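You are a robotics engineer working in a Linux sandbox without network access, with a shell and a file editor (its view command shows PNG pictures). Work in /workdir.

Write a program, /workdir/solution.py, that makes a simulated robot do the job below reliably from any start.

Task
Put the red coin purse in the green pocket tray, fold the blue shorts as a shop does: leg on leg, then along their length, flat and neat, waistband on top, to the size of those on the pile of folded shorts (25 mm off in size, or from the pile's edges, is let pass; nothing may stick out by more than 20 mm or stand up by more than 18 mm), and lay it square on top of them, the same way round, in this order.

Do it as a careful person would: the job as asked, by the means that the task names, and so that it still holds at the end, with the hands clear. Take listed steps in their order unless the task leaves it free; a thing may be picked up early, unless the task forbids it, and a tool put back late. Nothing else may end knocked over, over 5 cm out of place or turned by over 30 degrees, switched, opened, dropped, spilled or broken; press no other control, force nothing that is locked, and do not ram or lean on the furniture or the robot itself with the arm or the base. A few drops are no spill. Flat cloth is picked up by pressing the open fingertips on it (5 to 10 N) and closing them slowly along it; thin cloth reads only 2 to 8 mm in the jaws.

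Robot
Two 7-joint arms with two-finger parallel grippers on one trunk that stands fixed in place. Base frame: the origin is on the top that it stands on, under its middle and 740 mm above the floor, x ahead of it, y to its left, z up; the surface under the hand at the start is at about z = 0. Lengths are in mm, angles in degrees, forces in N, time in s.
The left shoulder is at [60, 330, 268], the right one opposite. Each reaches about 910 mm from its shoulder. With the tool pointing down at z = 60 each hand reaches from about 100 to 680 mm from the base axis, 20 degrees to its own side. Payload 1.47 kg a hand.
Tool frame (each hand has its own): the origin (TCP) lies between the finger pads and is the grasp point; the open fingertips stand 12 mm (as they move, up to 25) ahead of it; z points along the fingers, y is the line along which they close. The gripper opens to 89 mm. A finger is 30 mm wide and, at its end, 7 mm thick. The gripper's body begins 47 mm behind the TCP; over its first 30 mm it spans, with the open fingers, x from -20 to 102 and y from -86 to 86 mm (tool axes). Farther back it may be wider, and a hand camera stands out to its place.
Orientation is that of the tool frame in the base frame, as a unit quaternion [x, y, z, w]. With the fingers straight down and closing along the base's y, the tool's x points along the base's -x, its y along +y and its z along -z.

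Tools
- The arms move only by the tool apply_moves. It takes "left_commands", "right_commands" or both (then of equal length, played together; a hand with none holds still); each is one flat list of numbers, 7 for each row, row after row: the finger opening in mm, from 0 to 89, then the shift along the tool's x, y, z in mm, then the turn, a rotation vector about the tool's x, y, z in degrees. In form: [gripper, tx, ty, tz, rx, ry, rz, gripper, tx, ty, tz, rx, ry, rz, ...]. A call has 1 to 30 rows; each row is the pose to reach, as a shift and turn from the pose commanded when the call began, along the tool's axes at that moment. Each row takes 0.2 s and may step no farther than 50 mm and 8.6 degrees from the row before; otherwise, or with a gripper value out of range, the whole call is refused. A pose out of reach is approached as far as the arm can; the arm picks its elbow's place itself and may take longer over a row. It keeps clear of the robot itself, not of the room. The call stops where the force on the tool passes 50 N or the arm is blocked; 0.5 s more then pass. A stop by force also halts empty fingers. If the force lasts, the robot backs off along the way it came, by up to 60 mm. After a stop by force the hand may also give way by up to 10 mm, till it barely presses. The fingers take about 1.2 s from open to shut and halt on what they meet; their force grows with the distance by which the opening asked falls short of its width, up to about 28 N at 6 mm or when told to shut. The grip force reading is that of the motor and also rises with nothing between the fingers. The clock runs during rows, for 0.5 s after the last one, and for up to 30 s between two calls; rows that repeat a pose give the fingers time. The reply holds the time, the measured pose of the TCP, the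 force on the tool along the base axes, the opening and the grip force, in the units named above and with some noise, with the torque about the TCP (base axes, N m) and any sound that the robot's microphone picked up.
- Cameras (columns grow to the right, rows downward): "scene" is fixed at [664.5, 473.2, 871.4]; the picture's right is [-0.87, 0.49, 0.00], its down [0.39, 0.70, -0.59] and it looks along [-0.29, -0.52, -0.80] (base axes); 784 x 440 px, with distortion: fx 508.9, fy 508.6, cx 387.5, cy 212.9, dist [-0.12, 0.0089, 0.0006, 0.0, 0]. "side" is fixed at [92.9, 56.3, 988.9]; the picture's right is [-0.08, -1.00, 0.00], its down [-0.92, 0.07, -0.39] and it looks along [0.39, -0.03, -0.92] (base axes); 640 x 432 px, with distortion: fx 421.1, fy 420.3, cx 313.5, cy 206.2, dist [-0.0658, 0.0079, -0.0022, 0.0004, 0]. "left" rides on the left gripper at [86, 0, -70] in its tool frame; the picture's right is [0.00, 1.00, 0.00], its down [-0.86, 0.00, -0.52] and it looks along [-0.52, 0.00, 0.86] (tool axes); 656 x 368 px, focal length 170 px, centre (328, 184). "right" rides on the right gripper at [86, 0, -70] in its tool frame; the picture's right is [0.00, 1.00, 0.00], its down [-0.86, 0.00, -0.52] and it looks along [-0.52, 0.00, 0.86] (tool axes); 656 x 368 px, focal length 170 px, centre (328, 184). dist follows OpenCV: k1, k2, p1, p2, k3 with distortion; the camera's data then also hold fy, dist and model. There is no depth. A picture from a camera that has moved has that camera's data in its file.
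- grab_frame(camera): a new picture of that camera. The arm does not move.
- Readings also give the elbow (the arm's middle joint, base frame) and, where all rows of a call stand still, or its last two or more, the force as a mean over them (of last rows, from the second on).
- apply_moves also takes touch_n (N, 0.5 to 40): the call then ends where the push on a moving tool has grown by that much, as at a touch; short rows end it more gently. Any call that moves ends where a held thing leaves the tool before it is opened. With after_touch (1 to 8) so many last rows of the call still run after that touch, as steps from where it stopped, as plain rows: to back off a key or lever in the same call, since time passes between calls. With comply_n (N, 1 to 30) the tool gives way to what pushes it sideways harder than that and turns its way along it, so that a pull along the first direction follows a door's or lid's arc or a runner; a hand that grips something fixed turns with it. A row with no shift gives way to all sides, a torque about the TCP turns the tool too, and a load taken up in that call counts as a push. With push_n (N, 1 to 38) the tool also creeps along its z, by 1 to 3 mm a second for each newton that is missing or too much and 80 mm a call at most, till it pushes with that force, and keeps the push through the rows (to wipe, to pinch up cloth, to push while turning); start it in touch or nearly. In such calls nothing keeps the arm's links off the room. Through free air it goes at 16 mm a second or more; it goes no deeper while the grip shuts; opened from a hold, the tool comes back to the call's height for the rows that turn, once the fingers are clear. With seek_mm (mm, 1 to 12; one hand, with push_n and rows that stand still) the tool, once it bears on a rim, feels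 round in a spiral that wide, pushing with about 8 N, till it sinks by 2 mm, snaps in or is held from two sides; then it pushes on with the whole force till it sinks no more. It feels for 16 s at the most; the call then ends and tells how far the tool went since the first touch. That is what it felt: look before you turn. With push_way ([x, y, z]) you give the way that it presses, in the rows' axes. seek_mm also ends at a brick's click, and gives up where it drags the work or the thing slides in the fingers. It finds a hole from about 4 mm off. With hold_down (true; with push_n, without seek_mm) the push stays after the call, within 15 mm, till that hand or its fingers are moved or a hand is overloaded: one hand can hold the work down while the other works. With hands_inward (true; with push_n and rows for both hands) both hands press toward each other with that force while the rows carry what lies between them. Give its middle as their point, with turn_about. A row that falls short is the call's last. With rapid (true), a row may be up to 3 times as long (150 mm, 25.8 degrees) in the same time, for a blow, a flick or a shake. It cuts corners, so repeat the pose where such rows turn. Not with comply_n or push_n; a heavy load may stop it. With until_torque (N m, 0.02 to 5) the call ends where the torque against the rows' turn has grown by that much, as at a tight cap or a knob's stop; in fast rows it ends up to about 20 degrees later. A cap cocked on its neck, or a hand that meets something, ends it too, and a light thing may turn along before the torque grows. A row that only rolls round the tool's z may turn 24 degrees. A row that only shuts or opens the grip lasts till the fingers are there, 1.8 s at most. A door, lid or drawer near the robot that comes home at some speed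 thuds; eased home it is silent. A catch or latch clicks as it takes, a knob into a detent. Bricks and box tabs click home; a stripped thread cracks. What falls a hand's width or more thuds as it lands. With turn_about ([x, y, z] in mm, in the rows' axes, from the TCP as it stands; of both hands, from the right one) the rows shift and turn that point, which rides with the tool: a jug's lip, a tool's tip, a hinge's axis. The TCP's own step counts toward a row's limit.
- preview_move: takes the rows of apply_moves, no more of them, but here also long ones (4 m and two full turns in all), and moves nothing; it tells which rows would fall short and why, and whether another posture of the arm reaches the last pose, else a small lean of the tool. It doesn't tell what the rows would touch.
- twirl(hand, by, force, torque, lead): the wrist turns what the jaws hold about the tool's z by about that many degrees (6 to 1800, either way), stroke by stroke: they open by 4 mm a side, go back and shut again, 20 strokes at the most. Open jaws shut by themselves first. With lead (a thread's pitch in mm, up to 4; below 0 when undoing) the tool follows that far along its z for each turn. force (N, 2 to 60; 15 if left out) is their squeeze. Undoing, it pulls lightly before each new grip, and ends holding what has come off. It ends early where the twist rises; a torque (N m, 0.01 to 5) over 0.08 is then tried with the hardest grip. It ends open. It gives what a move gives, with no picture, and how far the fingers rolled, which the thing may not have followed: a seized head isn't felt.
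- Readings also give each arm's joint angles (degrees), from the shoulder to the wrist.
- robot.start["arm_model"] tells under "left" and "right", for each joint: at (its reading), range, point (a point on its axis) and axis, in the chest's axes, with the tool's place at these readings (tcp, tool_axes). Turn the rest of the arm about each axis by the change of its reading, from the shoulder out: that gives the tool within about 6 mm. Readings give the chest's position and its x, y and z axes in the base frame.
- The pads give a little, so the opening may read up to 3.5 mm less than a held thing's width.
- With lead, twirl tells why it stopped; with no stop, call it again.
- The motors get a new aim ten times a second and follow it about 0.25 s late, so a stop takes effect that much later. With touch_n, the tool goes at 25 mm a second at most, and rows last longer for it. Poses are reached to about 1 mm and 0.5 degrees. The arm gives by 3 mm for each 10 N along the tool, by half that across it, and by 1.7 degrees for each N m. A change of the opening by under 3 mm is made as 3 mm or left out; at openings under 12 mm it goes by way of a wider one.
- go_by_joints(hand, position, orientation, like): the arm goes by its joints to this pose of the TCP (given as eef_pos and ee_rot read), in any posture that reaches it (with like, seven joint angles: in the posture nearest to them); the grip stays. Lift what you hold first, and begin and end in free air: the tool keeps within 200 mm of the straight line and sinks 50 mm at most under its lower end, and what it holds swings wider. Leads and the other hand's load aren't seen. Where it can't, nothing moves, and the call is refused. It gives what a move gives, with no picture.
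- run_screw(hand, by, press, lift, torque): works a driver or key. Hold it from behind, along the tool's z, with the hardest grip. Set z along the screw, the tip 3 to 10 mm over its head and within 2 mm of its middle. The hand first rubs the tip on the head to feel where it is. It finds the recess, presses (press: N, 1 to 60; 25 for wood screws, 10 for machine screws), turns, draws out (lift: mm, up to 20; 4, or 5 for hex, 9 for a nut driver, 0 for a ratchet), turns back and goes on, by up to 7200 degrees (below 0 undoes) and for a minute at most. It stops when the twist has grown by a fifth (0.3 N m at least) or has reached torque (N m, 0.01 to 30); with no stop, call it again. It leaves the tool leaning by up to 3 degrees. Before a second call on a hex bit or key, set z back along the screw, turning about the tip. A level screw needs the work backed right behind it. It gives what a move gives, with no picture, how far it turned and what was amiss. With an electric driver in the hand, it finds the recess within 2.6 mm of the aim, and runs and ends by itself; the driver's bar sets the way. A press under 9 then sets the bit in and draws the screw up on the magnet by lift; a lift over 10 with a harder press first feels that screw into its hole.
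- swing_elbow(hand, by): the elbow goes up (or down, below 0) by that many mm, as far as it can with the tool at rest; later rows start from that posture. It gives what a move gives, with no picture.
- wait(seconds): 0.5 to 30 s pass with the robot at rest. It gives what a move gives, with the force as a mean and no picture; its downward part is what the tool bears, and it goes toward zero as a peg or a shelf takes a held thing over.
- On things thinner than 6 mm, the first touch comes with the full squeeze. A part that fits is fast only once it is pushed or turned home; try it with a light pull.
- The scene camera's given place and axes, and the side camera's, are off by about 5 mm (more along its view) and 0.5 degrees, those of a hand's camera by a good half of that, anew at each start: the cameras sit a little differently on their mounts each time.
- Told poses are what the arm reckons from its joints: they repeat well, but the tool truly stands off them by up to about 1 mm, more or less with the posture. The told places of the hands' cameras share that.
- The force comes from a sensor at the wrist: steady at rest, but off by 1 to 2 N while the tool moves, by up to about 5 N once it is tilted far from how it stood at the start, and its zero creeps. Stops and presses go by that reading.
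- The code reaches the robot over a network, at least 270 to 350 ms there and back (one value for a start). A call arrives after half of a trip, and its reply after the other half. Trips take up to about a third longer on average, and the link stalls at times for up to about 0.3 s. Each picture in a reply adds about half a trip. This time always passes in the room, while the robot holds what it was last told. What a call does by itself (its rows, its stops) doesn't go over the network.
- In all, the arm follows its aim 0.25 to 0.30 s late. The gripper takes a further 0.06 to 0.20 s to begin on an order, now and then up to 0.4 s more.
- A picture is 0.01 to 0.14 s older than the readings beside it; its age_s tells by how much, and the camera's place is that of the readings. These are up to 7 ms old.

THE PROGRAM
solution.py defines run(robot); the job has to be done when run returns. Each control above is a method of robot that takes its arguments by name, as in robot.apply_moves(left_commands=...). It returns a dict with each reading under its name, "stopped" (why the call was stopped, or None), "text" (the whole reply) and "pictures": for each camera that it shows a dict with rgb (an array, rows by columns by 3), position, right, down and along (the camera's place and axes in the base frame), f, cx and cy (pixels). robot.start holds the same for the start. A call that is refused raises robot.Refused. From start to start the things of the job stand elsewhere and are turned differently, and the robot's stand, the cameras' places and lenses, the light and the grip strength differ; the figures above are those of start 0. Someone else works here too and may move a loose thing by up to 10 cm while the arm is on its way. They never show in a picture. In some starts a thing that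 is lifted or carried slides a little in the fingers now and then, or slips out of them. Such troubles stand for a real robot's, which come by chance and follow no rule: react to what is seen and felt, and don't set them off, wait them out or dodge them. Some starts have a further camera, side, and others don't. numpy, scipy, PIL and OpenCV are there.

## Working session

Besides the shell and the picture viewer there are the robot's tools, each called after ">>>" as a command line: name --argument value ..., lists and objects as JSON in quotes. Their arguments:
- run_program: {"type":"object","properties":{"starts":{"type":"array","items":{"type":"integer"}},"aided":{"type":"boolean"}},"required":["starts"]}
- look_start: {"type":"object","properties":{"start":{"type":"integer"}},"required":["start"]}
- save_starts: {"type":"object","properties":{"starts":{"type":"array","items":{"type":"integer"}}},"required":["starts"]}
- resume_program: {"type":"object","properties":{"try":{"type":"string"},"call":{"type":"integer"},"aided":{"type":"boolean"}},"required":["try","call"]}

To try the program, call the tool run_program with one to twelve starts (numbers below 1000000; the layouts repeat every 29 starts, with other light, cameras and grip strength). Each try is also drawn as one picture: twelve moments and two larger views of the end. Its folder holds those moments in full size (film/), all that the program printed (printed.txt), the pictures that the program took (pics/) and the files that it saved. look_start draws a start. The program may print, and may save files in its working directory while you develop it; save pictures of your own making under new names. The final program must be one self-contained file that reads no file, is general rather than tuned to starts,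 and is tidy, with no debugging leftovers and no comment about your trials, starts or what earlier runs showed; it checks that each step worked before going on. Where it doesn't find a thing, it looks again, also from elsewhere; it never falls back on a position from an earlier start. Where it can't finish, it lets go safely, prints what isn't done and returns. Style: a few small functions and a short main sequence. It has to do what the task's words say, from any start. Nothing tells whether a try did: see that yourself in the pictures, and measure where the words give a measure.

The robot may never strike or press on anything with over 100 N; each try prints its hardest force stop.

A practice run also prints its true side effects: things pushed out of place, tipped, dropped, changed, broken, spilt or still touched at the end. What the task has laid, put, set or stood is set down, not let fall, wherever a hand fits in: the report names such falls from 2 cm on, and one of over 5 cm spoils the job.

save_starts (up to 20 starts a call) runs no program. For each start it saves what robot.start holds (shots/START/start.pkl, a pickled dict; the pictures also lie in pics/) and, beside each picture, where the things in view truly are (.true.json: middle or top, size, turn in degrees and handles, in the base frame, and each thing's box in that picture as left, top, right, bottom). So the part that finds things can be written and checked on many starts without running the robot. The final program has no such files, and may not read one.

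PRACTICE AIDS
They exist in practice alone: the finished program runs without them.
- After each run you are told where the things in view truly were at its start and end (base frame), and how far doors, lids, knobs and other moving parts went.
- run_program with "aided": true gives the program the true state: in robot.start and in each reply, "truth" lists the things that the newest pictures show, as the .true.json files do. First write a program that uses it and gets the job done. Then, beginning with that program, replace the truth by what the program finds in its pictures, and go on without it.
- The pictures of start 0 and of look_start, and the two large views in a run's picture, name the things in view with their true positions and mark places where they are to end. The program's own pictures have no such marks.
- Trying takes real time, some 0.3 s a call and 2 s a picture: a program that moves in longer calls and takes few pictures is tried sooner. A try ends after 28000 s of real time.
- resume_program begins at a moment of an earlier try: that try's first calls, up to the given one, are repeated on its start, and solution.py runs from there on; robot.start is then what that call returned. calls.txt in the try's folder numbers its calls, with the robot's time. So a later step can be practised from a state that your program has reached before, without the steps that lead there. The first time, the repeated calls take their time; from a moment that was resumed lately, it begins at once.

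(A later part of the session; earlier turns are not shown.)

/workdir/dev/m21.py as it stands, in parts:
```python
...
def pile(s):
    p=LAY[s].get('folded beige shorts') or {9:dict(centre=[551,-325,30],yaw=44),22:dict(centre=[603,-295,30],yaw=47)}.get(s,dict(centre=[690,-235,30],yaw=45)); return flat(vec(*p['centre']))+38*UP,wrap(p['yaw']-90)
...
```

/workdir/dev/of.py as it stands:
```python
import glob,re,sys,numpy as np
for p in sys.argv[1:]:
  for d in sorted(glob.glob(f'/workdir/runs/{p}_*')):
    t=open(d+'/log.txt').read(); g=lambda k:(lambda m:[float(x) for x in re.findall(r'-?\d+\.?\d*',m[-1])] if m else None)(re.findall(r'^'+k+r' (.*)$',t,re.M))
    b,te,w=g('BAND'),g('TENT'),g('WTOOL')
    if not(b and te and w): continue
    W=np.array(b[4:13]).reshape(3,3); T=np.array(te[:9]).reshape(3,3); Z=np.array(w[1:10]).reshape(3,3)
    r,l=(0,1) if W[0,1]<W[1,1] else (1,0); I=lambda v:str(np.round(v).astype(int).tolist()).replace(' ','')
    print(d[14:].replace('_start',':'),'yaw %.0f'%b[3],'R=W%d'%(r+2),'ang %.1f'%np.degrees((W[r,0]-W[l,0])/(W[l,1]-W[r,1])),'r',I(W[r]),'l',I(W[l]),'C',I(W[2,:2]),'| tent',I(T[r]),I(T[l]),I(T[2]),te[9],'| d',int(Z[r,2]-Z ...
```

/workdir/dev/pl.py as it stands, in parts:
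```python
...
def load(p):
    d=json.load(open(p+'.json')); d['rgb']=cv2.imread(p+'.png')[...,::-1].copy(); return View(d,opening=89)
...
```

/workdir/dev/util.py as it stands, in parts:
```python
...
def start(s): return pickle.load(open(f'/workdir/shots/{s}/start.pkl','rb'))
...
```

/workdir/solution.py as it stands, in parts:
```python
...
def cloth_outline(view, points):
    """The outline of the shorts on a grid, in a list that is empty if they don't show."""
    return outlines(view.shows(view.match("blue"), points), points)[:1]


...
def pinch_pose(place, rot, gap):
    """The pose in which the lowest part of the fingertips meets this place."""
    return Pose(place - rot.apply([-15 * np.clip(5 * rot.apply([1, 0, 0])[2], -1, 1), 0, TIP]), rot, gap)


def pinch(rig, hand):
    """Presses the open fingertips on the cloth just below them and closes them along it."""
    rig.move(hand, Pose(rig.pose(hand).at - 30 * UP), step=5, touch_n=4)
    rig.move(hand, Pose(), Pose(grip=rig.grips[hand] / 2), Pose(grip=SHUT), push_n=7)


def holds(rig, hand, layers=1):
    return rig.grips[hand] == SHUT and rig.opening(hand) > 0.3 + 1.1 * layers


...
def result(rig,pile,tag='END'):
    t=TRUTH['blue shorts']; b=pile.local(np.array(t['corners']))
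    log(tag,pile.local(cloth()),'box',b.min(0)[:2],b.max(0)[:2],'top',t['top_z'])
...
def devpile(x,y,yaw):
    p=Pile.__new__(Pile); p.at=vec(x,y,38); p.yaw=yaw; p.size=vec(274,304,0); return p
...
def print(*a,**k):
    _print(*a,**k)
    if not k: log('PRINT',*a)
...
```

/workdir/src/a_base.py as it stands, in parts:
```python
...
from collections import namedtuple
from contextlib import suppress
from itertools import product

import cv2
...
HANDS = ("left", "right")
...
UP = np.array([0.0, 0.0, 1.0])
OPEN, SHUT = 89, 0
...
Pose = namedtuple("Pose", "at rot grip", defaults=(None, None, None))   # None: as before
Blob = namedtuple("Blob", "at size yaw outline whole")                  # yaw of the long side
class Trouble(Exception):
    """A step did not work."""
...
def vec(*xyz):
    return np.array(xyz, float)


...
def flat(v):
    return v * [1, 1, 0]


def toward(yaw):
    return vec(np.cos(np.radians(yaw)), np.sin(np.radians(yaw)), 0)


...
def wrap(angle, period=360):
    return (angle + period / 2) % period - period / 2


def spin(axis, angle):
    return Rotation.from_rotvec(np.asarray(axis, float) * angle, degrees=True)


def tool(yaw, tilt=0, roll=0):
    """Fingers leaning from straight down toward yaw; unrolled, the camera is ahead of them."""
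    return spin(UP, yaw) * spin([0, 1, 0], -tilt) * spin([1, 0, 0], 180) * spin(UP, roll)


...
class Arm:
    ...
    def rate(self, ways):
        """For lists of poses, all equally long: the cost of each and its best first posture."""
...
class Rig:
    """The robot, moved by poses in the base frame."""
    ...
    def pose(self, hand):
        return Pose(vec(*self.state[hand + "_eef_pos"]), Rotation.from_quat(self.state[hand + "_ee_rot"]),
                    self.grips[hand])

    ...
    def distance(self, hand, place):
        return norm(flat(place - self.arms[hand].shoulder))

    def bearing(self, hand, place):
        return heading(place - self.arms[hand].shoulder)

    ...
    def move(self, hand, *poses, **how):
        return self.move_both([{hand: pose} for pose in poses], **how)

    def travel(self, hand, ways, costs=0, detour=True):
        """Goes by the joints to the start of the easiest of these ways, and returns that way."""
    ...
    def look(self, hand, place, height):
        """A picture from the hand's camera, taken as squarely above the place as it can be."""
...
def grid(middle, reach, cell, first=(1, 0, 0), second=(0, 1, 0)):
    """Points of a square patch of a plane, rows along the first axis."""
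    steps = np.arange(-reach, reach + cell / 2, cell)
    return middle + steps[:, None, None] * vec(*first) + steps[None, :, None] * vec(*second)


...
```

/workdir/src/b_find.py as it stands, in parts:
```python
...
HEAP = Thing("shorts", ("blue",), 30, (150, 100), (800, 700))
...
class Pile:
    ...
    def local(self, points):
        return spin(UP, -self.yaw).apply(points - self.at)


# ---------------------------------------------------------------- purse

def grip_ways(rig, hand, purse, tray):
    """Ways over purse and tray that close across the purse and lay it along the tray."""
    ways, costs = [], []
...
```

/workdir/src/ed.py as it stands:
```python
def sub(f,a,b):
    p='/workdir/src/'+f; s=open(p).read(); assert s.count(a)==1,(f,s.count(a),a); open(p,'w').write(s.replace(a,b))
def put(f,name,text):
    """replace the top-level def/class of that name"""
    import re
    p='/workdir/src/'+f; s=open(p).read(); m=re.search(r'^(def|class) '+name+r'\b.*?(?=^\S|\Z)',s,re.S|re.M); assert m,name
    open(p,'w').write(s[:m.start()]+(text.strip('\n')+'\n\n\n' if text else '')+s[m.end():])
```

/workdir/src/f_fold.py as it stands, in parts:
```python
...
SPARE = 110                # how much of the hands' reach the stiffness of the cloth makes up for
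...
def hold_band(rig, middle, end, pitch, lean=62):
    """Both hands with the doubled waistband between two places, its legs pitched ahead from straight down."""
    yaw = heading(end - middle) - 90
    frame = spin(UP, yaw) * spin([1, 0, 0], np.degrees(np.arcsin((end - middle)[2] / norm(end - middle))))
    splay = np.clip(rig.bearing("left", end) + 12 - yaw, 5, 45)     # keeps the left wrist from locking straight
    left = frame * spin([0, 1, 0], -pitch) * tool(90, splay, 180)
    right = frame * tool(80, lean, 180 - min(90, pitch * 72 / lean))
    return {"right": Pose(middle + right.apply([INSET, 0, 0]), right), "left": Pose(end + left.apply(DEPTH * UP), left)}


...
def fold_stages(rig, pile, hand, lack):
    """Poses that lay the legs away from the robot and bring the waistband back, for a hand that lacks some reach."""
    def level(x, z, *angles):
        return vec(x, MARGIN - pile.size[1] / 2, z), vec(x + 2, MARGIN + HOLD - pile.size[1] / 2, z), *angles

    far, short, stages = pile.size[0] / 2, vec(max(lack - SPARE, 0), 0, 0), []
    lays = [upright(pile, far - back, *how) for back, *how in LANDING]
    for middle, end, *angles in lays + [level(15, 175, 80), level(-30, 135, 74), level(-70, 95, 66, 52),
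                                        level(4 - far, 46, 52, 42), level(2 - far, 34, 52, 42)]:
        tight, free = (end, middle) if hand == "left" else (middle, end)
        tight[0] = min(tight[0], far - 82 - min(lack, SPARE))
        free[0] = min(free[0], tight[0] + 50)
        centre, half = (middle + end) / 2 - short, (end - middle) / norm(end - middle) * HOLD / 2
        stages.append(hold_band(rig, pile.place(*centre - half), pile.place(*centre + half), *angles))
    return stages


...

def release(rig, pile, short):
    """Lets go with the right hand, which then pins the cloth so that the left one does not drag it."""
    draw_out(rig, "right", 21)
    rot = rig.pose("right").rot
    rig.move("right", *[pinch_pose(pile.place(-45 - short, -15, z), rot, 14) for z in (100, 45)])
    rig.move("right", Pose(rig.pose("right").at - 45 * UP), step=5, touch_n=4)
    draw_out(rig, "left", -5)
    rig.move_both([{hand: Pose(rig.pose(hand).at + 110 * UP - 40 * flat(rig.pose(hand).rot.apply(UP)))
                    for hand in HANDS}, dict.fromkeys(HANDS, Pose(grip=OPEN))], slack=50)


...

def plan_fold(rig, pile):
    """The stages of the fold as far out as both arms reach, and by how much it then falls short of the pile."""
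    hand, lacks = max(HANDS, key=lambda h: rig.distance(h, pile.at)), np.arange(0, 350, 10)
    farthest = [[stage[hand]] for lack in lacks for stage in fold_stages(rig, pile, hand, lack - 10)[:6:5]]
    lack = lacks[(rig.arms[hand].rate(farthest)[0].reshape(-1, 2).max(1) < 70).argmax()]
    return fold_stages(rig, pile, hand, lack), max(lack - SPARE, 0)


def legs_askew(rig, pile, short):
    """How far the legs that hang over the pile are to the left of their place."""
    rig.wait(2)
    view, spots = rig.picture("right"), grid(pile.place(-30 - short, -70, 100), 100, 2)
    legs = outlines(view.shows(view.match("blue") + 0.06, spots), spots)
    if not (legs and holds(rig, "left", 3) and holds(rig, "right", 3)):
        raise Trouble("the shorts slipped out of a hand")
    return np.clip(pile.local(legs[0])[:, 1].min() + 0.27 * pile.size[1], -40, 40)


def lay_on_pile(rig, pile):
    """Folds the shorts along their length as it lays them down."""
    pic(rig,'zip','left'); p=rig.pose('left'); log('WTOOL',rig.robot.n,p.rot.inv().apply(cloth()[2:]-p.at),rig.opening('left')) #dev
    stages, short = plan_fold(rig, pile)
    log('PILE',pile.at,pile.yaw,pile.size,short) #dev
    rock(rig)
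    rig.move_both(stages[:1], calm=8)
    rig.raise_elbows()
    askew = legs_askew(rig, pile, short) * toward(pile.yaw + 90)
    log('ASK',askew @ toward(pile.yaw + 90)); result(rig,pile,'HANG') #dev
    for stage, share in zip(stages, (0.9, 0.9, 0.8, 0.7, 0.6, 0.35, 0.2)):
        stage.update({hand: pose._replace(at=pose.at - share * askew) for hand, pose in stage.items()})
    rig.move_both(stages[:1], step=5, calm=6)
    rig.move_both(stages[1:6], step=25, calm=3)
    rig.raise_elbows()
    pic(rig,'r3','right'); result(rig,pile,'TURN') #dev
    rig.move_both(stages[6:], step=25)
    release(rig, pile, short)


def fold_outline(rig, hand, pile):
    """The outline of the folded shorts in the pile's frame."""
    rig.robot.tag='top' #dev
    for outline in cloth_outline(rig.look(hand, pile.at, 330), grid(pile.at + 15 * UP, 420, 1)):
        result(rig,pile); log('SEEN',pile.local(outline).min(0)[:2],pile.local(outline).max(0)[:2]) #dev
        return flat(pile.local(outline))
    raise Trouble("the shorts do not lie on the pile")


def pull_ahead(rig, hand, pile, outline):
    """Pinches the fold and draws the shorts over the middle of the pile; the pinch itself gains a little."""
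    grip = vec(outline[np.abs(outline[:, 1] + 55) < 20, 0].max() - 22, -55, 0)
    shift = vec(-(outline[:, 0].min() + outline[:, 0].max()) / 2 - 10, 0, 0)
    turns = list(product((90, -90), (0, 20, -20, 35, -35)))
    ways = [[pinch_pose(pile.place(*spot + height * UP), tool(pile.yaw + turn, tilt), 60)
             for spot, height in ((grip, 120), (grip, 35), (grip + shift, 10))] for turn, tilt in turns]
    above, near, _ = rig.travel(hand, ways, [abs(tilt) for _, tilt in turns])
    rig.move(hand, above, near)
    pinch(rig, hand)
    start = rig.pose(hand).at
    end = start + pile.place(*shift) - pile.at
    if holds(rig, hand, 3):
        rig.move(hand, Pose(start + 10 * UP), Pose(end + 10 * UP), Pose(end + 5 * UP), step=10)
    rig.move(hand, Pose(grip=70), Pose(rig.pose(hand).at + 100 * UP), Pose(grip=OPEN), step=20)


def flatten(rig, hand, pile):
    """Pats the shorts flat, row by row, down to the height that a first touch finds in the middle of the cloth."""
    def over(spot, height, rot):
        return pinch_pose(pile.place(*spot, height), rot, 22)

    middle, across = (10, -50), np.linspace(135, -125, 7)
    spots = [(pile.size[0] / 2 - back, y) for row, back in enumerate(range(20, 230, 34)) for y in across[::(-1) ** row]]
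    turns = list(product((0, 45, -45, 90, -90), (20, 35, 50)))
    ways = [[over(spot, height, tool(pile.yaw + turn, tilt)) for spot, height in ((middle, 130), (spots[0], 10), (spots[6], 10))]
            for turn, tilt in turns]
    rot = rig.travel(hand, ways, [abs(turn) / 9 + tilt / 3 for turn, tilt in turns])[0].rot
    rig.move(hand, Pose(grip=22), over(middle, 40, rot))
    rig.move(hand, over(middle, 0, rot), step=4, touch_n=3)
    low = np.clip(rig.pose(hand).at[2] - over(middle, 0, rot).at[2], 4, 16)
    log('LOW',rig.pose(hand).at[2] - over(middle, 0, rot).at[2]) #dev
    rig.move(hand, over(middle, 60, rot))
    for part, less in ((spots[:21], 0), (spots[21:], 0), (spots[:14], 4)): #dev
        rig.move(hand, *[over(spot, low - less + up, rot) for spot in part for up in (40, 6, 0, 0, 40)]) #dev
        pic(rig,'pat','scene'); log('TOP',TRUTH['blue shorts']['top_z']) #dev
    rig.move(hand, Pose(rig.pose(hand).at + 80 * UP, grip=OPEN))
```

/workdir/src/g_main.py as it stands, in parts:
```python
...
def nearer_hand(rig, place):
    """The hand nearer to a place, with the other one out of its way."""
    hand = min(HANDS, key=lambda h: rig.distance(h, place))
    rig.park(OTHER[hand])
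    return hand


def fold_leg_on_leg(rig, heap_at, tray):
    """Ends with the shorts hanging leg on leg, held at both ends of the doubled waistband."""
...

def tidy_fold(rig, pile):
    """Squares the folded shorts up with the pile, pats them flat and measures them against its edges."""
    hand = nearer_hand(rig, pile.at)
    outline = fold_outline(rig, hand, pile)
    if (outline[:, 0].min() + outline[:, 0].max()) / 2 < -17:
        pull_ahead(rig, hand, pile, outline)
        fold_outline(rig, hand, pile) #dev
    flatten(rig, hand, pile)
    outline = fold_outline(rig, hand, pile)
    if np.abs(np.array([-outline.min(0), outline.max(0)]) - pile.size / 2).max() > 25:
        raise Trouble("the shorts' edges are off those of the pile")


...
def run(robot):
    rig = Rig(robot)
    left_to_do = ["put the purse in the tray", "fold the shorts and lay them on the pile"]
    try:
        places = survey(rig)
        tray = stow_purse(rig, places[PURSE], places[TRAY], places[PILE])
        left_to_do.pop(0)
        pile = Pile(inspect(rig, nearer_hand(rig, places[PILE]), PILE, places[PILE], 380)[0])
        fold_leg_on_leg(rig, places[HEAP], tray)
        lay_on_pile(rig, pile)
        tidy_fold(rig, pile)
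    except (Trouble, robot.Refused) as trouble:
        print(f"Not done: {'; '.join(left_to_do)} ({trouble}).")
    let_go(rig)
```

View /workdir/dev/a.png

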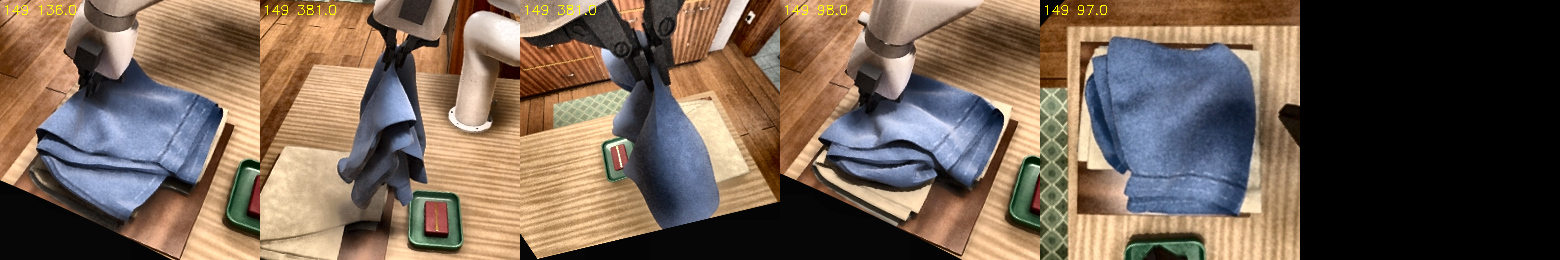

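```bash
cd /workdir/src; python3 - <<'E'
from ed import *
sub('a_base.py','from contextlib import suppress\n','from contextlib import suppress\nfrom copy import copy\n')
sub('b_find.py','''        return spin(UP, -self.yaw).apply(points - self.at)
''','''        return spin(UP, -self.yaw).apply(points - self.at)

    def moved(self, shift):
        twin = copy(self)
        twin.at = self.place(*shift)
        return twin
''')
sub('f_fold.py','far, short, stages = pile.size[0] / 2, vec(max(lack - SPARE, 0), 0, 0), []','far, stages = pile.size[0] / 2, []')
sub('f_fold.py','far - 82 - min(lack, SPARE))','far - 82 - lack)')
sub('f_fold.py','(middle + end) / 2 - short,','(middle + end) / 2,')
sub('f_fold.py','def release(rig, pile, short):','def release(rig, pile):')
sub('f_fold.py','-45 - short, -15','-45, -15')
sub('f_fold.py','def legs_askew(rig, pile, short):','def legs_askew(rig, pile):')
sub('f_fold.py','-30 - short, -70','-30, -70')
sub('f_fold.py','legs_askew(rig, pile, short) *','legs_askew(rig, pile) *')
sub('f_fold.py','    release(rig, pile, short)','    release(rig, pile)')
sub('f_fold.py','def lay_on_pile(rig, pile):','def fold_lengthwise(rig, pile, stages):')
sub('f_fold.py','''    stages, short = plan_fold(rig, pile)
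    log('PILE',pile.at,pile.yaw,pile.size,short) #dev
''','')
put('f_fold.py','plan_fold','''
def plan_fold(rig, pile, tray):
    """Where to fold, and the stages: on the pile if both hands reach it, else on the bare table behind it."""
    def within_reach(hand, stages):
        return rig.arms[hand].rate([[stage[hand]] for stage in stages])[0] < 70

    on_pile = [pile.moved([-back, 0, 0]) for back in range(0, 50, 10)]
    on_table = [pile.moved(-back * toward(aside) - pile.at * UP) for aside in (0, 20, 35, 45) for back in (430, 470, 510)]
    for place in on_pile + [p for p in on_table if (np.abs(p.local(tray.outline)) > p.size / 2 + 20)[:, :2].any(1).all()]:
        hand, lacks = max(HANDS, key=lambda h: rig.distance(h, place.at)), np.arange(0, SPARE + 1, 10)
        farthest = [stage for lack in lacks for stage in fold_stages(rig, place, hand, lack - 10)[:6:5]]
        for lack in lacks[within_reach(hand, farthest).reshape(-1, 2).all(1)][:1]:
            stages = fold_stages(rig, place, hand, lack)
            if all(within_reach(h, stages).all() for h in HANDS):
                log('PILE',pile.at,pile.yaw,pile.size,pile.local(place.at),lack) #dev
                return place, stages
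    raise Trouble("the hands do not reach the pile")
''')
put('f_fold.py','pull_ahead','''
def pull_into_place(rig, hand, pile, outline, height):
    """Pinches the fold where a pull will not turn the shorts, and slides them over the middle of the pile."""
    off = (outline.min(0) + outline.max(0)) / 2
    y = off[1] - 20 + 110 * np.clip(off[1] / min(off[0], -100), -1, 1)
    grip = vec(outline[np.abs(outline[:, 1] - y) < 20, 0].max() - 22, y, 0)
    goal, turns = grip - off - [10, 0, 0], list(product((90, -90), (0, 20, -20, 35, -35)))
    ways = [[pinch_pose(pile.place(*spot + z * UP), tool(pile.yaw + turn, tilt), 60)
             for spot, z in ((grip, 120), (grip, height + 35), (goal, 10))] for turn, tilt in turns]
    above, near, end = rig.travel(hand, ways, [abs(tilt) for _, tilt in turns])
    rig.move(hand, above, near)
    pinch(rig, hand)
    if holds(rig, hand, 3):
        rise = (10 - height / 4) * UP
        rig.move(hand, Pose(flat(near.at) + end.at * UP + rise), Pose(end.at + rise), Pose(end.at), step=12)
    rig.move(hand, Pose(grip=70), Pose(rig.pose(hand).at + 100 * UP), Pose(grip=OPEN), step=20)
''')
put('f_fold.py','fold_outline','''
def fold_outline(rig, hand, pile, place):
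    """The outline, in the pile's frame, of the folded shorts that lie at this place."""
    rig.robot.tag='top' #dev
    for outline in cloth_outline(rig.look(hand, place.at, 330), grid(place.at + 15 * UP, 420, 1)):
        result(rig,pile); log('SEEN',pile.local(outline).min(0)[:2],pile.local(outline).max(0)[:2]) #dev
        return flat(pile.local(outline))
    raise Trouble("the folded shorts do not lie where they should")
''')
put('g_main.py','tidy_fold','''
def tidy_fold(rig, pile, place):
    """Squares the folded shorts up with the pile, pats them flat and measures them against its edges."""
    hand = nearer_hand(rig, pile.at)
    outline = fold_outline(rig, hand, pile, place)
    if (outline[:, 0].min() + outline[:, 0].max()) / 2 < -17:
        pull_into_place(rig, hand, pile, outline, pile.local(place.at)[2])
        fold_outline(rig, hand, pile, pile) #dev
    flatten(rig, hand, pile)
    outline = fold_outline(rig, hand, pile, pile)
    if np.abs(np.array([-outline.min(0), outline.max(0)]) - pile.size / 2).max() > 25:
        raise Trouble("the shorts' edges are off those of the pile")
''')
sub('g_main.py','''        fold_leg_on_leg(rig, places[HEAP], tray)
        lay_on_pile(rig, pile)
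        tidy_fold(rig, pile)''','''        place, stages = plan_fold(rig, pile, tray)
        fold_leg_on_leg(rig, places[HEAP], tray)
        fold_lengthwise(rig, place, stages)
        tidy_fold(rig, pile, place)''')
sub('f_fold.py',"in ((spots[:21], 0), (spots[21:], 0), (spots[:14], 4)): #dev","in ((spots[:21], 4), (spots[21:], 4), (spots[:14], 7)): #dev")
sub('f_fold.py',"rot).at[2], 4, 16)","rot).at[2], 4, 13)")
E
./mk; cat > /tmp/pf.py <<'E'
import sys,pickle,json,glob,time
exec(open('/workdir/solution.py').read().split('# ================= development')[0])
class R: start=pickle.load(open('/workdir/shots/0/start.pkl','rb'))
rig=Rig(R); L=[]
def log(*a): L[:]=a
for s in [int(a) for a in sys.argv[1:]] or range(29):
    T={}
    for f in glob.glob(f'/workdir/shots/{s}/pics/*.true.json')+glob.glob(f'/workdir/shots/{s+29}/pics/*.true.json'):
        j=json.load(open(f))
        for t in j if isinstance(j,list) else j['things']: T[t['name']]=t
    if 'folded beige shorts' not in T or 'green pocket tray' not in T: continue
    b,t=T['folded beige shorts'],T['green pocket tray']; p=devpile(*b['centre'][:2],wrap(b['yaw']-90))
    o=vec(*t['centre'])+spin(UP,t['yaw']).apply([[x,y,0] for x in (-55,0,55) for y in (-70,0,70)]); t0=time.time()
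    try: pl,st=plan_fold(rig,p,Blob(None,None,0,o,True))
    except Trouble as e: print(s,e); continue
    print(s,L[4].round().astype(int),L[5],*[int(rig.arms[h].rate([[k[h]] for k in st])[0].max()) for h in HANDS],'%.0fs'%(time.time()-t0),end='; ')
E
python3 /tmp/pf.py
```

```text
0 [0 0 0] 0 10 2 0s; 1 [0 0 0] 0 10 28 0s; 2 [0 0 0] 0 7 9 0s; 3 [0 0 0] 80 27 2 0s; 4 [0 0 0] 30 6 2 0s; 5 [0 0 0] 0 10 2 0s; 6 [0 0 0] 0 5 2 0s; 7 [0 0 0] 0 6 2 0s; 8 [0 0 0] 0 7 12 0s; 10 [0 0 0] 0 7 4 0s; 11 [0 0 0] 0 5 2 0s; 12 [0 0 0] 0 7 7 0s; 13 [0 0 0] 0 8 8 0s; 14 [0 0 0] 0 10 2 0s; 15 [0 0 0] 0 5 2 0s; 16 [-352 -247  -38] 0 65 1 1s; 17 [0 0 0] 0 9 4 0s; 18 [0 0 0] 0 10 2 0s; 19 [0 0 0] 0 5 2 0s; 20 [0 0 0] 0 7 2 0s; 21 [0 0 0] 90 5 2 0s; 23 [0 0 0] 0 10 2 0s; 24 [0 0 0] 0 5 2 0s; 26 [0 0 0] 0 7 3 0s; 27 the hands do not reach the pile
28 [0 0 0] 0 6 2 0s; 
```

```bash
cd /workdir/src; cat > /tmp/pf2.py <<'E'
exec(open('/tmp/pf.py').read().split('for s in [int')[0])
for nm,p,c in (('27',devpile(502,-516,-91),((200,-20),(260,-15),(470,0),(470,-10),(560,-5),(470,20))),('16',devpile(422,592,49),((430,35),(430,45),(470,45),(510,45)))):
  for back,aside in c:
    pl=p.moved(-back*toward(aside)-p.at*UP); st=fold_stages(rig,pl,'left',0)
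    print(nm,back,aside,pl.at.round(),*[rig.arms[h].rate([[k[h]] for k in st])[0].astype(int) for h in HANDS])
E
python3 /tmp/pf2.py
```

```text
27 200 -20 [ 574. -329.    0.] [  4  12  25 107 171   9  21  22  21  57  82] [ 0  0  2  0  2 11 18 11  4  2  2]
27 260 -15 [ 574. -266.    0.] [13 22 30 31 25 11 26 31 29 64 90] [ 1  2  2  0  1  5 13  2  2  2  2]
27 470 0 [510. -46.   0.] [28 33 30  4  4 40 23 18 15 56 80] [ 4  4 20  2  2  4  1  2  1  1  1]
27 470 -10 [592. -55.   0.] [19 23 21  8  4 30 16 12  9 50 74] [67  3  4  3  2  3  2  2  2  2  2]
27 560 -5 [561.  41.   0.] [14 17 15  3  3 20  7  3  3 47 71] [1000  502  287    4    7    1    2    2    2    1    2]
27 470 20 [349. -72.   0.] [33 38 41 28 40 11 18 23 26 73 97] [73 17 10 11  3 17 21 63 78 60 58]
16 430 35 [377. 164.   0.] [59 65 48 23  1  1  1  1  1  1  3] [ 1  1  1  1  1 51  1  1  1  1  1]
16 430 45 [452. 163.   0.] [46 49 25  1  1  2  1  1  1  1  3] [   1    1    1    1    1 1054   15    1    1    1    1]
16 470 45 [455. 123.   0.] [72 72 50  1  1  2  1  1  1  1  3] [  1   1   1   1   1 956   1   1   1   1   1]
16 510 45 [458.  83.   0.] [77 73 58  1  1  2  1  1  2  1  3] [  1   1   1   1   1 781   1   1   1   1   1]
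```

```bash
cd /workdir/src; python3 - <<'E'
from ed import *
sub('f_fold.py','''    splay = np.clip(rig.bearing("left", end) + 12 - yaw, 5, 45)     # keeps the left wrist from locking straight
''','''    splay = np.clip(rig.bearing("left", end) + 12 - yaw, 5, 45 if yaw > -70 else 12)     # keeps the wrist from locking straight
''')
sub('f_fold.py','for aside in (0, 20, 35, 45) for back in (430, 470, 510)]','for aside in (0, 20, 35, 30, 40) for back in (430, 460, 490)]')
E
./mk; python3 /tmp/pf.py 1 3 16 27 17;  python3 /tmp/pf2.py | sed -n 3p
```

```text
1 [0 0 0] 0 10 28 0s; 3 [0 0 0] 80 27 2 0s; 16 [-352 -247  -38] 0 65 1 1s; 27 [-490    0  -38] 0 25 21 1s; 17 [0 0 0] 0 9 4 0s; 27 470 0 [510. -46.   0.] [ 5 12 13 27  3  3  3  3  3  2 13] [ 4  4 20  2  2  4  1  2  1  1  1]
```

```bash
cd /workdir/dev; python3 of.py 136 138 145 | sed -E 's/\| tent.*\| d/| d/' | cut -c5-
```

```text
118 yaw 7 R=W3 ang 2.2 r [-1,-177,16] l [-15,189,4] C [-4,-5] | d 1 -1
120 yaw -5 R=W3 ang 0.8 r [-5,-191,19] l [-10,187,6] C [-3,-6] | d -12 -10
122 yaw -10 R=W3 ang 0.3 r [0,-186,20] l [-2,188,7] C [-5,-2] | d -10 -3
126 yaw -4 R=W3 ang 1.7 r [5,-189,18] l [-6,186,7] C [-2,-3] | d -19 -7
128 yaw -1 R=W3 ang 0.0 r [-10,-189,16] l [-10,193,7] C [-5,0] | d -3 -1
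129 yaw -4 R=W3 ang 0.8 r [1,-191,17] l [-4,189,6] C [0,-5] | d 19 -3
133 yaw 3 R=W3 ang 0.2 r [-4,-172,18] l [-5,192,8] C [-6,8] | d -3 -3
137 yaw -12 R=W3 ang 0.0 r [-6,-187,21] l [-6,188,6] C [-4,-3] | d -5 -8
141 yaw -11 R=W3 ang -0.1 r [-5,-192,15] l [-4,190,8] C [-3,-2] | d 19 -4
143 yaw -11 R=W3 ang -1.1 r [-9,-167,13] l [-2,191,5] C [-3,-2] | d 2 2
148 yaw -14 R=W3 ang 0.2 r [-18,-185,15] l [-19,178,8] C [-4,-8] | d 11 -15
152 yaw -6 R=W3 ang -0.3 r [-3,-188,18] l [-1,191,6] C [-2,-2] | d -9 -3
158 yaw -4 R=W3 ang 0.6 r [-2,-193,18] l [-6,187,6] C [-2,-6] | d 21 -6
159 yaw -3 R=W3 ang -2.3 r [-13,-184,17] l [2,193,9] C [-1,5] | d -23 -1
162 yaw 6 R=W3 ang -1.4 r [-7,-180,15] l [2,188,7] C [-6,-3] | d 4 -3
166 yaw -12 R=W3 ang -0.9 r [-4,-185,18] l [2,194,5] C [-4,2] | d -4 -1
167 yaw -5 R=W3 ang -1.5 r [-5,-185,20] l [5,193,6] C [-8,0] | d -14 -2
170 yaw -8 R=W3 ang -2.1 r [-26,-175,15] l [-13,184,10] C [-5,0] | d 5 -12
171 yaw 1 R=W3 ang 2.0 r [-1,-172,17] l [-14,194,5] C [-5,1] | d 5 7
119 yaw -11 R=W3 ang -2.4 r [-3,-189,19] l [13,191,6] C [-3,-1] | d -9 -2
146 yaw 1 R=W3 ang 1.1 r [1,-169,17] l [-6,195,9] C [-5,12] | d -3 15
154 yaw -12 R=W3 ang -0.2 r [1,-174,9] l [2,193,5] C [0,0] | d -3 1
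166 yaw -12 R=W3 ang -2.4 r [-5,-184,18] l [11,194,5] C [-5,5] | d -5 -1
167 yaw -6 R=W3 ang 0.5 r [-7,-188,20] l [-10,189,10] C [-8,0] | d -10 -2
170 yaw -10 R=W3 ang 0.5 r [-6,-188,20] l [-9,187,6] C [-5,-6] | d -2 -5
173 yaw 5 R=W3 ang -0.9 r [1,-189,15] l [7,189,7] C [0,0] | d -14 -10
185 yaw -12 R=W3 ang -0.8 r [-3,-188,15] l [2,188,7] C [2,-4] | d -21 -11
187 yaw -3 R=W3 ang 0.8 r [-2,-186,18] l [-7,192,6] C [-2,0] | d -8 -4
189 yaw -14 R=W3 ang 1.6 r [3,-176,21] l [-7,185,5] C [-3,-7] | d -13 -6
193 yaw -13 R=W3 ang 0.0 r [4,-187,17] l [4,189,13] C [1,-1] | d -30 -11
194 yaw -11 R=W3 ang -0.6 r [-4,-185,16] l [0,190,9] C [-3,1] | d -13 1
```

```bash
cd /workdir/dev; for r in 132 136 138; do grep -h "INSET \* toward(yaw)" $(ls -d ../runs/${r}_* | head -1)/solution.py; done; python3 of.py 132 | sed -E 's/yaw.*\| d/d/' | cut -c5- | tr '\n' ';'; cat > hd.py <<'E'
import glob,re,sys,numpy as np
R=[]
for p in sys.argv[1:]:
  for d in sorted(glob.glob(f'/workdir/runs/{p}_*')):
    t=open(d+'/log.txt').read(); g=lambda k:(lambda m:[float(x) for x in re.findall(r'-?\d+\.?\d*',m[0])] if m else None)(re.findall(r'^'+k+r' (.*)$',t,re.M))
    b,w,h,e=g('BAND'),g('WTOOL'),g('HANG'),g('END')
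    if not(b and w and h and e): continue
    Z=np.array(w[1:10]).reshape(3,3); R.append((int(Z[1,2]-Z[0,2]),int(Z[1,0]-Z[0,0]),int(h[1]-h[4]),int(e[1]-e[4]),int(e[0]-e[3]),d[14:].replace('_start',':')))
print(*sorted(R))
E
python3 hd.py 132 136 138 145
```

```text
    pose = pinch_pose(middle + INSET * toward(yaw) + 14 * UP, tool(yaw + 1), 86)
    pose = pinch_pose(middle + INSET * toward(yaw) + 14 * UP, tool(yaw + 1), 86)
    pose = pinch_pose(middle + INSET * toward(yaw) + 14 * UP, tool(yaw + 1), 86)
116 d -5 -5;119 d -10 -5;121 d 12 -3;123 d -2 -11;124 d -7 -14;125 d -10 -2;127 d -1 4;130 d -9 -5;133 d 4 -1;141 d 20 -4;142 d -19 -12;(-30, -11, 46, 61, -8, '145:193') (-23, -1, 37, 49, -45, '138:159') (-21, -11, 38, 37, -32, '145:185') (-19, -12, 36, 32, -33, '132:142') (-19, -7, 6, 17, -54, '136:126') (-14, -10, 9, 17, -46, '145:173') (-14, -2, 14, 26, -41, '138:167') (-13, -6, 24, 42, -50, '145:189') (-13, 1, -3, 3, -58, '145:194') (-12, -10, 9, 11, -66, '136:120') (-10, -5, -3, 0, -66, '132:119') (-10, -3, -2, 0, -48, '136:122') (-10, -2, -3, 2, -56, '145:167') (-10, -2, 18, 44, -43, '132:125') (-9, -5, -7, -9, -56, '132:130') (-9, -3, -2, 1, -50, '138:152') (-9, -2, -9, -10, -88, '145:119') (-8, -4, -16, -8, -72, '145:187') (-7, -14, 5, 17, -66, '132:124') (-5, -5, -16, -15, -49, '132:116') (-5, -1, -24, -21, -72, '145:166') (-4, -1, -3, -7, -63, '138:166') (-3, -3, -20, -17, -57, '136:133') (-3, -1, -9, -3, -64, '136:128') (-3, 1, -5, -3, -48, '145:154') (-3, 15, -12, -3, -43, '145:146') (-2, -11, 4, 5, -56, '132:123') (-2, -5, -11, -20, -67, '145:170') (-1, 4, -20, -7, -50, '132:127') (1, -1, -11, 5, -68, '136:118') (4, -3, -19, 1, -58, '138:162') (4, -1, -19, -27, -63, '132:133') (5, -12, -44, -47, -63, '138:170') (5, 7, -45, -30, -57, '138:171') (11, -15, -34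, -21, -54, '138:148') (12, -3, -42, -27, -59, '132:121') (19, -4, -78, -84, -69, '136:141') (20, -4, -66, -61, -84, '132:141') (21, -6, -69, -68, -104, '138:158')
```

```bash
cd /workdir/src; sed -i 's/tool(yaw + 1), 86/tool(yaw + 0.4), 86/' e_band.py; ./mk
```

```text
(no output)
```

>>> run_program --starts '[119,166,187,170,132,143,174,176,178,180,182,191]' --aided true

```text
start 119: the program ran to its end; ended at 345 s after 128 calls; force stops 0; side effects: none; picture: runs/150_start119/film.png
truly, at the start (base frame, mm): red coin purse middle [383.0, -444.0, 10.0], turned 132.0 degrees; din dish top [454.0, -200.0, 4.0], turned 131.0 degrees; blue shorts middle [416.0, -709.0, 34.0], its own corners (two of the hem, then the upper outer ends) [[444.0, -746.0, 1.0], [520.0, -640.0, 1.0], [440.0, -575.0, 5.0], [325.0, -671.0, 2.0]], the middle of its top edge [448.0, -638.0, 1.0], 18% lying open; green pocket tray middle [454.0, -200.0, 11.0], turned 131.0 degrees; folded beige shorts middle [655.0, -358.0, 30.0], turned 43.0 degrees; folded grey shorts middle [677.0, -365.0, 14.0], turned 41.0 degrees
truly, at the end (base frame, mm): red coin purse middle [452.0, -201.0, 14.0], turned -138.0 degrees; din dish top [454.0, -200.0, 4.0], turned 131.0 degrees; blue shorts middle [654.0, -370.0, 47.0], its own corners (two of the hem, then the upper outer ends) [[696.0, -214.0, 37.0], [765.0, -246.0, 31.0], [574.0, -244.0, 52.0], [591.0, -242.0, 43.0]], the middle of its top edge [452.0, -374.0, 49.0], 33% lying open

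start 166: the program ran to its end; ended at 357 s after 128 calls; force stops 0; side effects: none; picture: runs/150_start166/film.png
truly, at the start (base frame, mm): red coin purse middle [379.0, -389.0, 10.0], turned 129.0 degrees; din dish top [498.0, -175.0, 4.0], turned 130.0 degrees; blue shorts middle [380.0, -654.0, 34.0], its own corners (two of the hem, then the upper outer ends) [[403.0, -695.0, 1.0], [492.0, -600.0, 1.0], [420.0, -524.0, 5.0], [295.0, -606.0, 2.0]], the middle of its top edge [421.0, -588.0, 1.0], 18% lying open; green pocket tray middle [498.0, -175.0, 11.0], turned 130.0 degrees; folded beige shorts middle [653.0, -359.0, 30.0], turned 49.0 degrees; folded grey shorts middle [674.0, -362.0, 14.0], turned 46.0 degrees; linen board middle [657.0, -357.0, 3.0], turned 47.0 degrees
truly, at the end (base frame, mm): red coin purse middle [499.0, -179.0, 14.0], turned -140.0 degrees; din dish top [498.0, -175.0, 4.0], turned 130.0 degrees; blue shorts middle [648.0, -367.0, 48.0], its own corners (two of the hem, then the upper outer ends) [[693.0, -205.0, 41.0], [748.0, -251.0, 40.0], [543.0, -247.0, 46.0], [556.0, -252.0, 32.0]], the middle of its top edge [445.0, -400.0, 44.0], 31% lying open

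start 187: the program ran to its end; ended at 354 s after 127 calls; force stops 0; side effects: none; picture: runs/150_start187/film.png
truly, at the start (base frame, mm): red coin purse middle [415.0, -291.0, 10.0], turned 158.0 degrees; din dish top [471.0, -53.0, 4.0], turned 143.0 degrees; blue shorts middle [437.0, -523.0, 34.0], its own corners (two of the hem, then the upper outer ends) [[461.0, -562.0, 1.0], [547.0, -464.0, 1.0], [472.0, -391.0, 6.0], [349.0, -478.0, 2.0]], the middle of its top edge [476.0, -455.0, 1.0], 18% lying open; green pocket tray middle [471.0, -53.0, 11.0], turned 143.0 degrees; folded beige shorts middle [655.0, -219.0, 30.0], turned 46.0 degrees
truly, at the end (base frame, mm): red coin purse middle [472.0, -55.0, 14.0], turned -128.0 degrees; din dish top [471.0, -53.0, 4.0], turned 143.0 degrees; blue shorts middle [657.0, -237.0, 47.0], its own corners (two of the hem, then the upper outer ends) [[703.0, -78.0, 53.0], [762.0, -92.0, 20.0], [586.0, -96.0, 52.0], [583.0, -98.0, 39.0]], the middle of its top edge [458.0, -224.0, 50.0], 33% lying open

start 170: the program ran to its end; ended at 242 s after 93 calls; force stops 0; side effects: none; picture: runs/150_start170/film.png
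truly, at the start (base frame, mm): red coin purse middle [386.0, -302.0, 10.0], turned 113.0 degrees; din dish top [471.0, -113.0, 4.0], turned 142.0 degrees; blue shorts middle [425.0, -581.0, 34.0], its own corners (two of the hem, then the upper outer ends) [[456.0, -615.0, 1.0], [523.0, -504.0, 1.0], [437.0, -445.0, 5.0], [331.0, -551.0, 2.0]], the middle of its top edge [451.0, -507.0, 1.0], 18% lying open; green pocket tray middle [471.0, -113.0, 11.0], turned 142.0 degrees; folded beige shorts middle [698.0, -250.0, 30.0], turned 47.0 degrees; folded grey shorts middle [722.0, -253.0, 14.0], turned 44.0 degrees; linen board middle [703.0, -248.0, 3.0], turned 46.0 degrees
truly, at the end (base frame, mm): red coin purse middle [471.0, -113.0, 14.0], turned 53.0 degrees; din dish top [471.0, -113.0, 4.0], turned 142.0 degrees; blue shorts middle [481.0, -55.0, 21.0], its own corners (two of the hem, then the upper outer ends) [[637.0, -147.0, 46.0], [713.0, -87.0, 21.0], [486.0, 80.0, 37.0], [452.0, 74.0, 20.0]], the middle of its top edge [330.0, -4.0, 22.0], 35% lying open
Not done: fold the shorts and lay them on the pile (the shorts slipped out of a hand).

start 132: the program ran to its end; ended at 252 s after 106 calls; force stops 0; side effects: din shorts is still touched; picture: runs/150_start132/film.png
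truly, at the start (base frame, mm): red coin purse middle [479.0, 297.0, 10.0], turned -145.0 degrees; din dish top [238.0, 429.0, 4.0], turned -135.0 degrees; blue shorts middle [772.0, 303.0, 34.0], its own corners (two of the hem, then the upper outer ends) [[809.0, 332.0, 1.0], [702.0, 406.0, 1.0], [638.0, 325.0, 5.0], [737.0, 212.0, 2.0]], the middle of its top edge [701.0, 335.0, 1.0], 18% lying open; green pocket tray middle [238.0, 429.0, 11.0], turned -135.0 degrees; folded beige shorts middle [422.0, 592.0, 30.0], turned 139.0 degrees; folded grey shorts middle [425.0, 613.0, 14.0], turned 136.0 degrees; linen board middle [420.0, 596.0, 3.0], turned 137.0 degrees
truly, at the end (base frame, mm): red coin purse middle [239.0, 431.0, 14.0], turned 135.0 degrees; din dish top [238.0, 429.0, 4.0], turned -135.0 degrees; blue shorts middle [129.0, 210.0, 26.0], its own corners (two of the hem, then the upper outer ends) [[64.0, 204.0, 1.0], [77.0, 249.0, 1.0], [304.0, 132.0, 6.0], [314.0, 173.0, 10.0]], the middle of its top edge [145.0, 153.0, 9.0], 19% lying open; folded beige shorts middle [422.0, 592.0, 30.0], turned 139.0 degrees
Not done: fold the shorts and lay them on the pile (a hand could not reach its place).

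start 143: the program ran to its end; ended at 309 s after 130 calls; force stops 0; side effects: none; picture: runs/150_start143/film.png
truly, at the start (base frame, mm): red coin purse middle [279.0, -361.0, 10.0], turned 72.0 degrees; din dish top [468.0, -261.0, 4.0], turned 103.0 degrees; blue shorts middle [97.0, -579.0, 34.0], its own corners (two of the hem, then the upper outer ends) [[80.0, -623.0, 1.0], [210.0, -631.0, 1.0], [223.0, -528.0, 5.0], [80.0, -483.0, 2.0]], the middle of its top edge [174.0, -569.0, 1.0], 18% lying open; folded beige shorts middle [502.0, -516.0, 30.0], turned -1.0 degrees; folded grey shorts middle [515.0, -536.0, 14.0], turned -3.0 degrees; linen board middle [507.0, -519.0, 3.0], turned -2.0 degrees; green pocket tray middle [468.0, -261.0, 11.0], turned 103.0 degrees
truly, at the end (base frame, mm): red coin purse middle [467.0, -258.0, 14.0], turned 13.0 degrees; din dish top [468.0, -261.0, 4.0], turned 103.0 degrees; blue shorts middle [460.0, -12.0, 23.0], its own corners (two of the hem, then the upper outer ends) [[535.0, 79.0, 1.0], [588.0, -4.0, 1.0], [511.0, -58.0, 31.0], [507.0, -4.0, 37.0]], the middle of its top edge [370.0, -1.0, 79.0], 22% lying open; folded beige shorts middle [502.0, -516.0, 30.0], turned -1.0 degrees
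Not done: fold the shorts and lay them on the pile (a hand could not reach its place).

start 174: the program ran to its end; ended at 346 s after 128 calls; force stops 0; side effects: none; picture: runs/150_start174/film.png
truly, at the start (base frame, mm): red coin purse middle [443.0, -11.0, 10.0], turned 171.0 degrees; din dish top [364.0, 203.0, 4.0], turned 165.0 degrees; blue shorts middle [676.0, -215.0, 34.0], its own corners (two of the hem, then the upper outer ends) [[723.0, -214.0, 1.0], [683.0, -90.0, 1.0], [582.0, -116.0, 5.0], [592.0, -266.0, 2.0]], the middle of its top edge [638.0, -146.0, 1.0], 18% lying open; green pocket tray middle [364.0, 203.0, 11.0], turned 165.0 degrees; folded beige shorts middle [619.0, 225.0, 30.0], turned 91.0 degrees; folded grey shorts middle [638.0, 239.0, 14.0], turned 88.0 degrees; linen board middle [621.0, 229.0, 3.0], turned 90.0 degrees
truly, at the end (base frame, mm): red coin purse middle [365.0, 203.0, 14.0], turned -104.0 degrees; din dish top [364.0, 203.0, 4.0], turned 165.0 degrees; blue shorts middle [628.0, 201.0, 49.0], its own corners (two of the hem, then the upper outer ends) [[557.0, 340.0, 47.0], [625.0, 394.0, 19.0], [491.0, 249.0, 72.0], [486.0, 248.0, 43.0]], the middle of its top edge [473.0, 74.0, 49.0], 32% lying open
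Not done: fold the shorts and lay them on the pile (the shorts' edges are off those of the pile).

start 176: the program ran to its end; ended at 401 s after 151 calls; force stops 0; side effects: none; picture: runs/150_start176/film.png
truly, at the start (base frame, mm): red coin purse middle [323.0, -221.0, 10.0], turned 144.0 degrees; din dish top [438.0, 50.0, 4.0], turned 126.0 degrees; blue shorts middle [325.0, -497.0, 34.0], its own corners (two of the hem, then the upper outer ends) [[351.0, -536.0, 1.0], [434.0, -436.0, 1.0], [357.0, -365.0, 5.0], [237.0, -455.0, 2.0]], the middle of its top edge [362.0, -428.0, 1.0], 18% lying open; green pocket tray middle [438.0, 50.0, 11.0], turned 126.0 degrees; folded beige shorts middle [599.0, -144.0, 30.0], turned 50.0 degrees; folded grey shorts middle [620.0, -147.0, 14.0], turned 48.0 degrees; linen board middle [604.0, -142.0, 3.0], turned 49.0 degrees
truly, at the end (base frame, mm): red coin purse middle [435.0, 52.0, 14.0], turned -145.0 degrees; din dish top [438.0, 50.0, 4.0], turned 126.0 degrees; blue shorts middle [591.0, -171.0, 47.0], its own corners (two of the hem, then the upper outer ends) [[622.0, 4.0, 43.0], [650.0, -47.0, 40.0], [515.0, -47.0, 54.0], [521.0, -37.0, 42.0]], the middle of its top edge [402.0, -171.0, 47.0], 32% lying open

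start 178: the program ran to its end; ended at 353 s after 128 calls; force stops 0; side effects: none; picture: runs/150_start178/film.png
truly, at the start (base frame, mm): red coin purse middle [362.0, -324.0, 10.0], turned 133.0 degrees; din dish top [521.0, -79.0, 4.0], turned 148.0 degrees; blue shorts middle [415.0, -639.0, 34.0], its own corners (two of the hem, then the upper outer ends) [[443.0, -676.0, 1.0], [520.0, -571.0, 1.0], [440.0, -505.0, 5.0], [324.0, -600.0, 2.0]], the middle of its top edge [448.0, -568.0, 1.0], 18% lying open; green pocket tray middle [521.0, -79.0, 11.0], turned 148.0 degrees
truly, at the end (base frame, mm): red coin purse middle [522.0, -76.0, 14.0], turned 57.0 degrees; din dish top [521.0, -79.0, 4.0], turned 148.0 degrees; blue shorts middle [668.0, -291.0, 47.0], its own corners (two of the hem, then the upper outer ends) [[690.0, -132.0, 33.0], [760.0, -147.0, 18.0], [588.0, -168.0, 55.0], [594.0, -165.0, 39.0]], the middle of its top edge [474.0, -306.0, 42.0], 34% lying open

start 180: the program ran to its end; ended at 362 s after 128 calls; force stops 0; side effects: none; picture: runs/150_start180/film.png
truly, at the start (base frame, mm): red coin purse middle [308.0, -361.0, 10.0], turned 161.0 degrees; din dish top [374.0, -154.0, 4.0], turned 164.0 degrees; blue shorts middle [297.0, -616.0, 34.0], its own corners (two of the hem, then the upper outer ends) [[309.0, -661.0, 1.0], [420.0, -594.0, 1.0], [371.0, -502.0, 5.0], [228.0, -547.0, 2.0]], the middle of its top edge [355.0, -563.0, 1.0], 18% lying open; folded beige shorts middle [582.0, -308.0, 30.0], turned 47.0 degrees; folded grey shorts middle [605.0, -311.0, 14.0], turned 44.0 degrees; linen board middle [586.0, -307.0, 3.0], turned 46.0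 degrees; green pocket tray middle [374.0, -154.0, 11.0], turned 164.0 degrees
truly, at the end (base frame, mm): red coin purse middle [373.0, -152.0, 14.0], turned -106.0 degrees; din dish top [374.0, -154.0, 4.0], turned 165.0 degrees; blue shorts middle [578.0, -328.0, 47.0], its own corners (two of the hem, then the upper outer ends) [[633.0, -151.0, 41.0], [662.0, -200.0, 40.0], [491.0, -203.0, 51.0], [500.0, -191.0, 35.0]], the middle of its top edge [378.0, -331.0, 42.0], 33% lying open; folded beige shorts middle [582.0, -308.0, 30.0], turned 47.0 degrees

start 182: the program ran to its end; ended at 336 s after 129 calls; force stops 0; side effects: none; picture: runs/150_start182/film.png
truly, at the start (base frame, mm): red coin purse middle [338.0, -187.0, 10.0], turned 138.0 degrees; din dish top [415.0, -25.0, 4.0], turned 104.0 degrees; blue shorts middle [322.0, -496.0, 34.0], its own corners (two of the hem, then the upper outer ends) [[337.0, -541.0, 1.0], [442.0, -464.0, 1.0], [386.0, -377.0, 5.0], [247.0, -432.0, 2.0]], the middle of its top edge [375.0, -439.0, 1.0], 18% lying open; green pocket tray middle [415.0, -25.0, 11.0], turned 104.0 degrees; folded beige shorts middle [635.0, -178.0, 30.0], turned 45.0 degrees; folded grey shorts middle [659.0, -182.0, 14.0], turned 42.0 degrees; linen board middle [640.0, -177.0, 3.0], turned 44.0 degrees
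truly, at the end (base frame, mm): red coin purse middle [412.0, -22.0, 14.0], turned -167.0 degrees; din dish top [416.0, -25.0, 4.0], turned 104.0 degrees; blue shorts middle [621.0, -196.0, 47.0], its own corners (two of the hem, then the upper outer ends) [[674.0, -24.0, 44.0], [694.0, -81.0, 40.0], [563.0, -59.0, 51.0], [567.0, -44.0, 34.0]], the middle of its top edge [440.0, -167.0, 47.0], 32% lying open

start 191: the program ran to its end; ended at 363 s after 130 calls; force stops 0; side effects: none; picture: runs/150_start191/film.png
truly, at the start (base frame, mm): red coin purse middle [237.0, -163.0, 10.0], turned 149.0 degrees; din dish top [370.0, 65.0, 4.0], turned 125.0 degrees; blue shorts middle [262.0, -485.0, 34.0], its own corners (two of the hem, then the upper outer ends) [[292.0, -520.0, 1.0], [362.0, -411.0, 1.0], [278.0, -350.0, 5.0], [169.0, -453.0, 2.0]], the middle of its top edge [291.0, -412.0, 1.0], 18% lying open; green pocket tray middle [370.0, 65.0, 11.0], turned 125.0 degrees; folded beige shorts middle [519.0, -139.0, 30.0], turned 48.0 degrees; folded grey shorts middle [541.0, -143.0, 14.0], turned 45.0 degrees; linen board middle [524.0, -138.0, 3.0], turned 46.0 degrees
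truly, at the end (base frame, mm): red coin purse middle [371.0, 64.0, 14.0], turned -146.0 degrees; din dish top [370.0, 65.0, 4.0], turned 125.0 degrees; blue shorts middle [510.0, -161.0, 48.0], its own corners (two of the hem, then the upper outer ends) [[533.0, 1.0, 43.0], [579.0, -39.0, 40.0], [446.0, -20.0, 58.0], [450.0, -27.0, 41.0]], the middle of its top edge [321.0, -147.0, 46.0], 32% lying open
```

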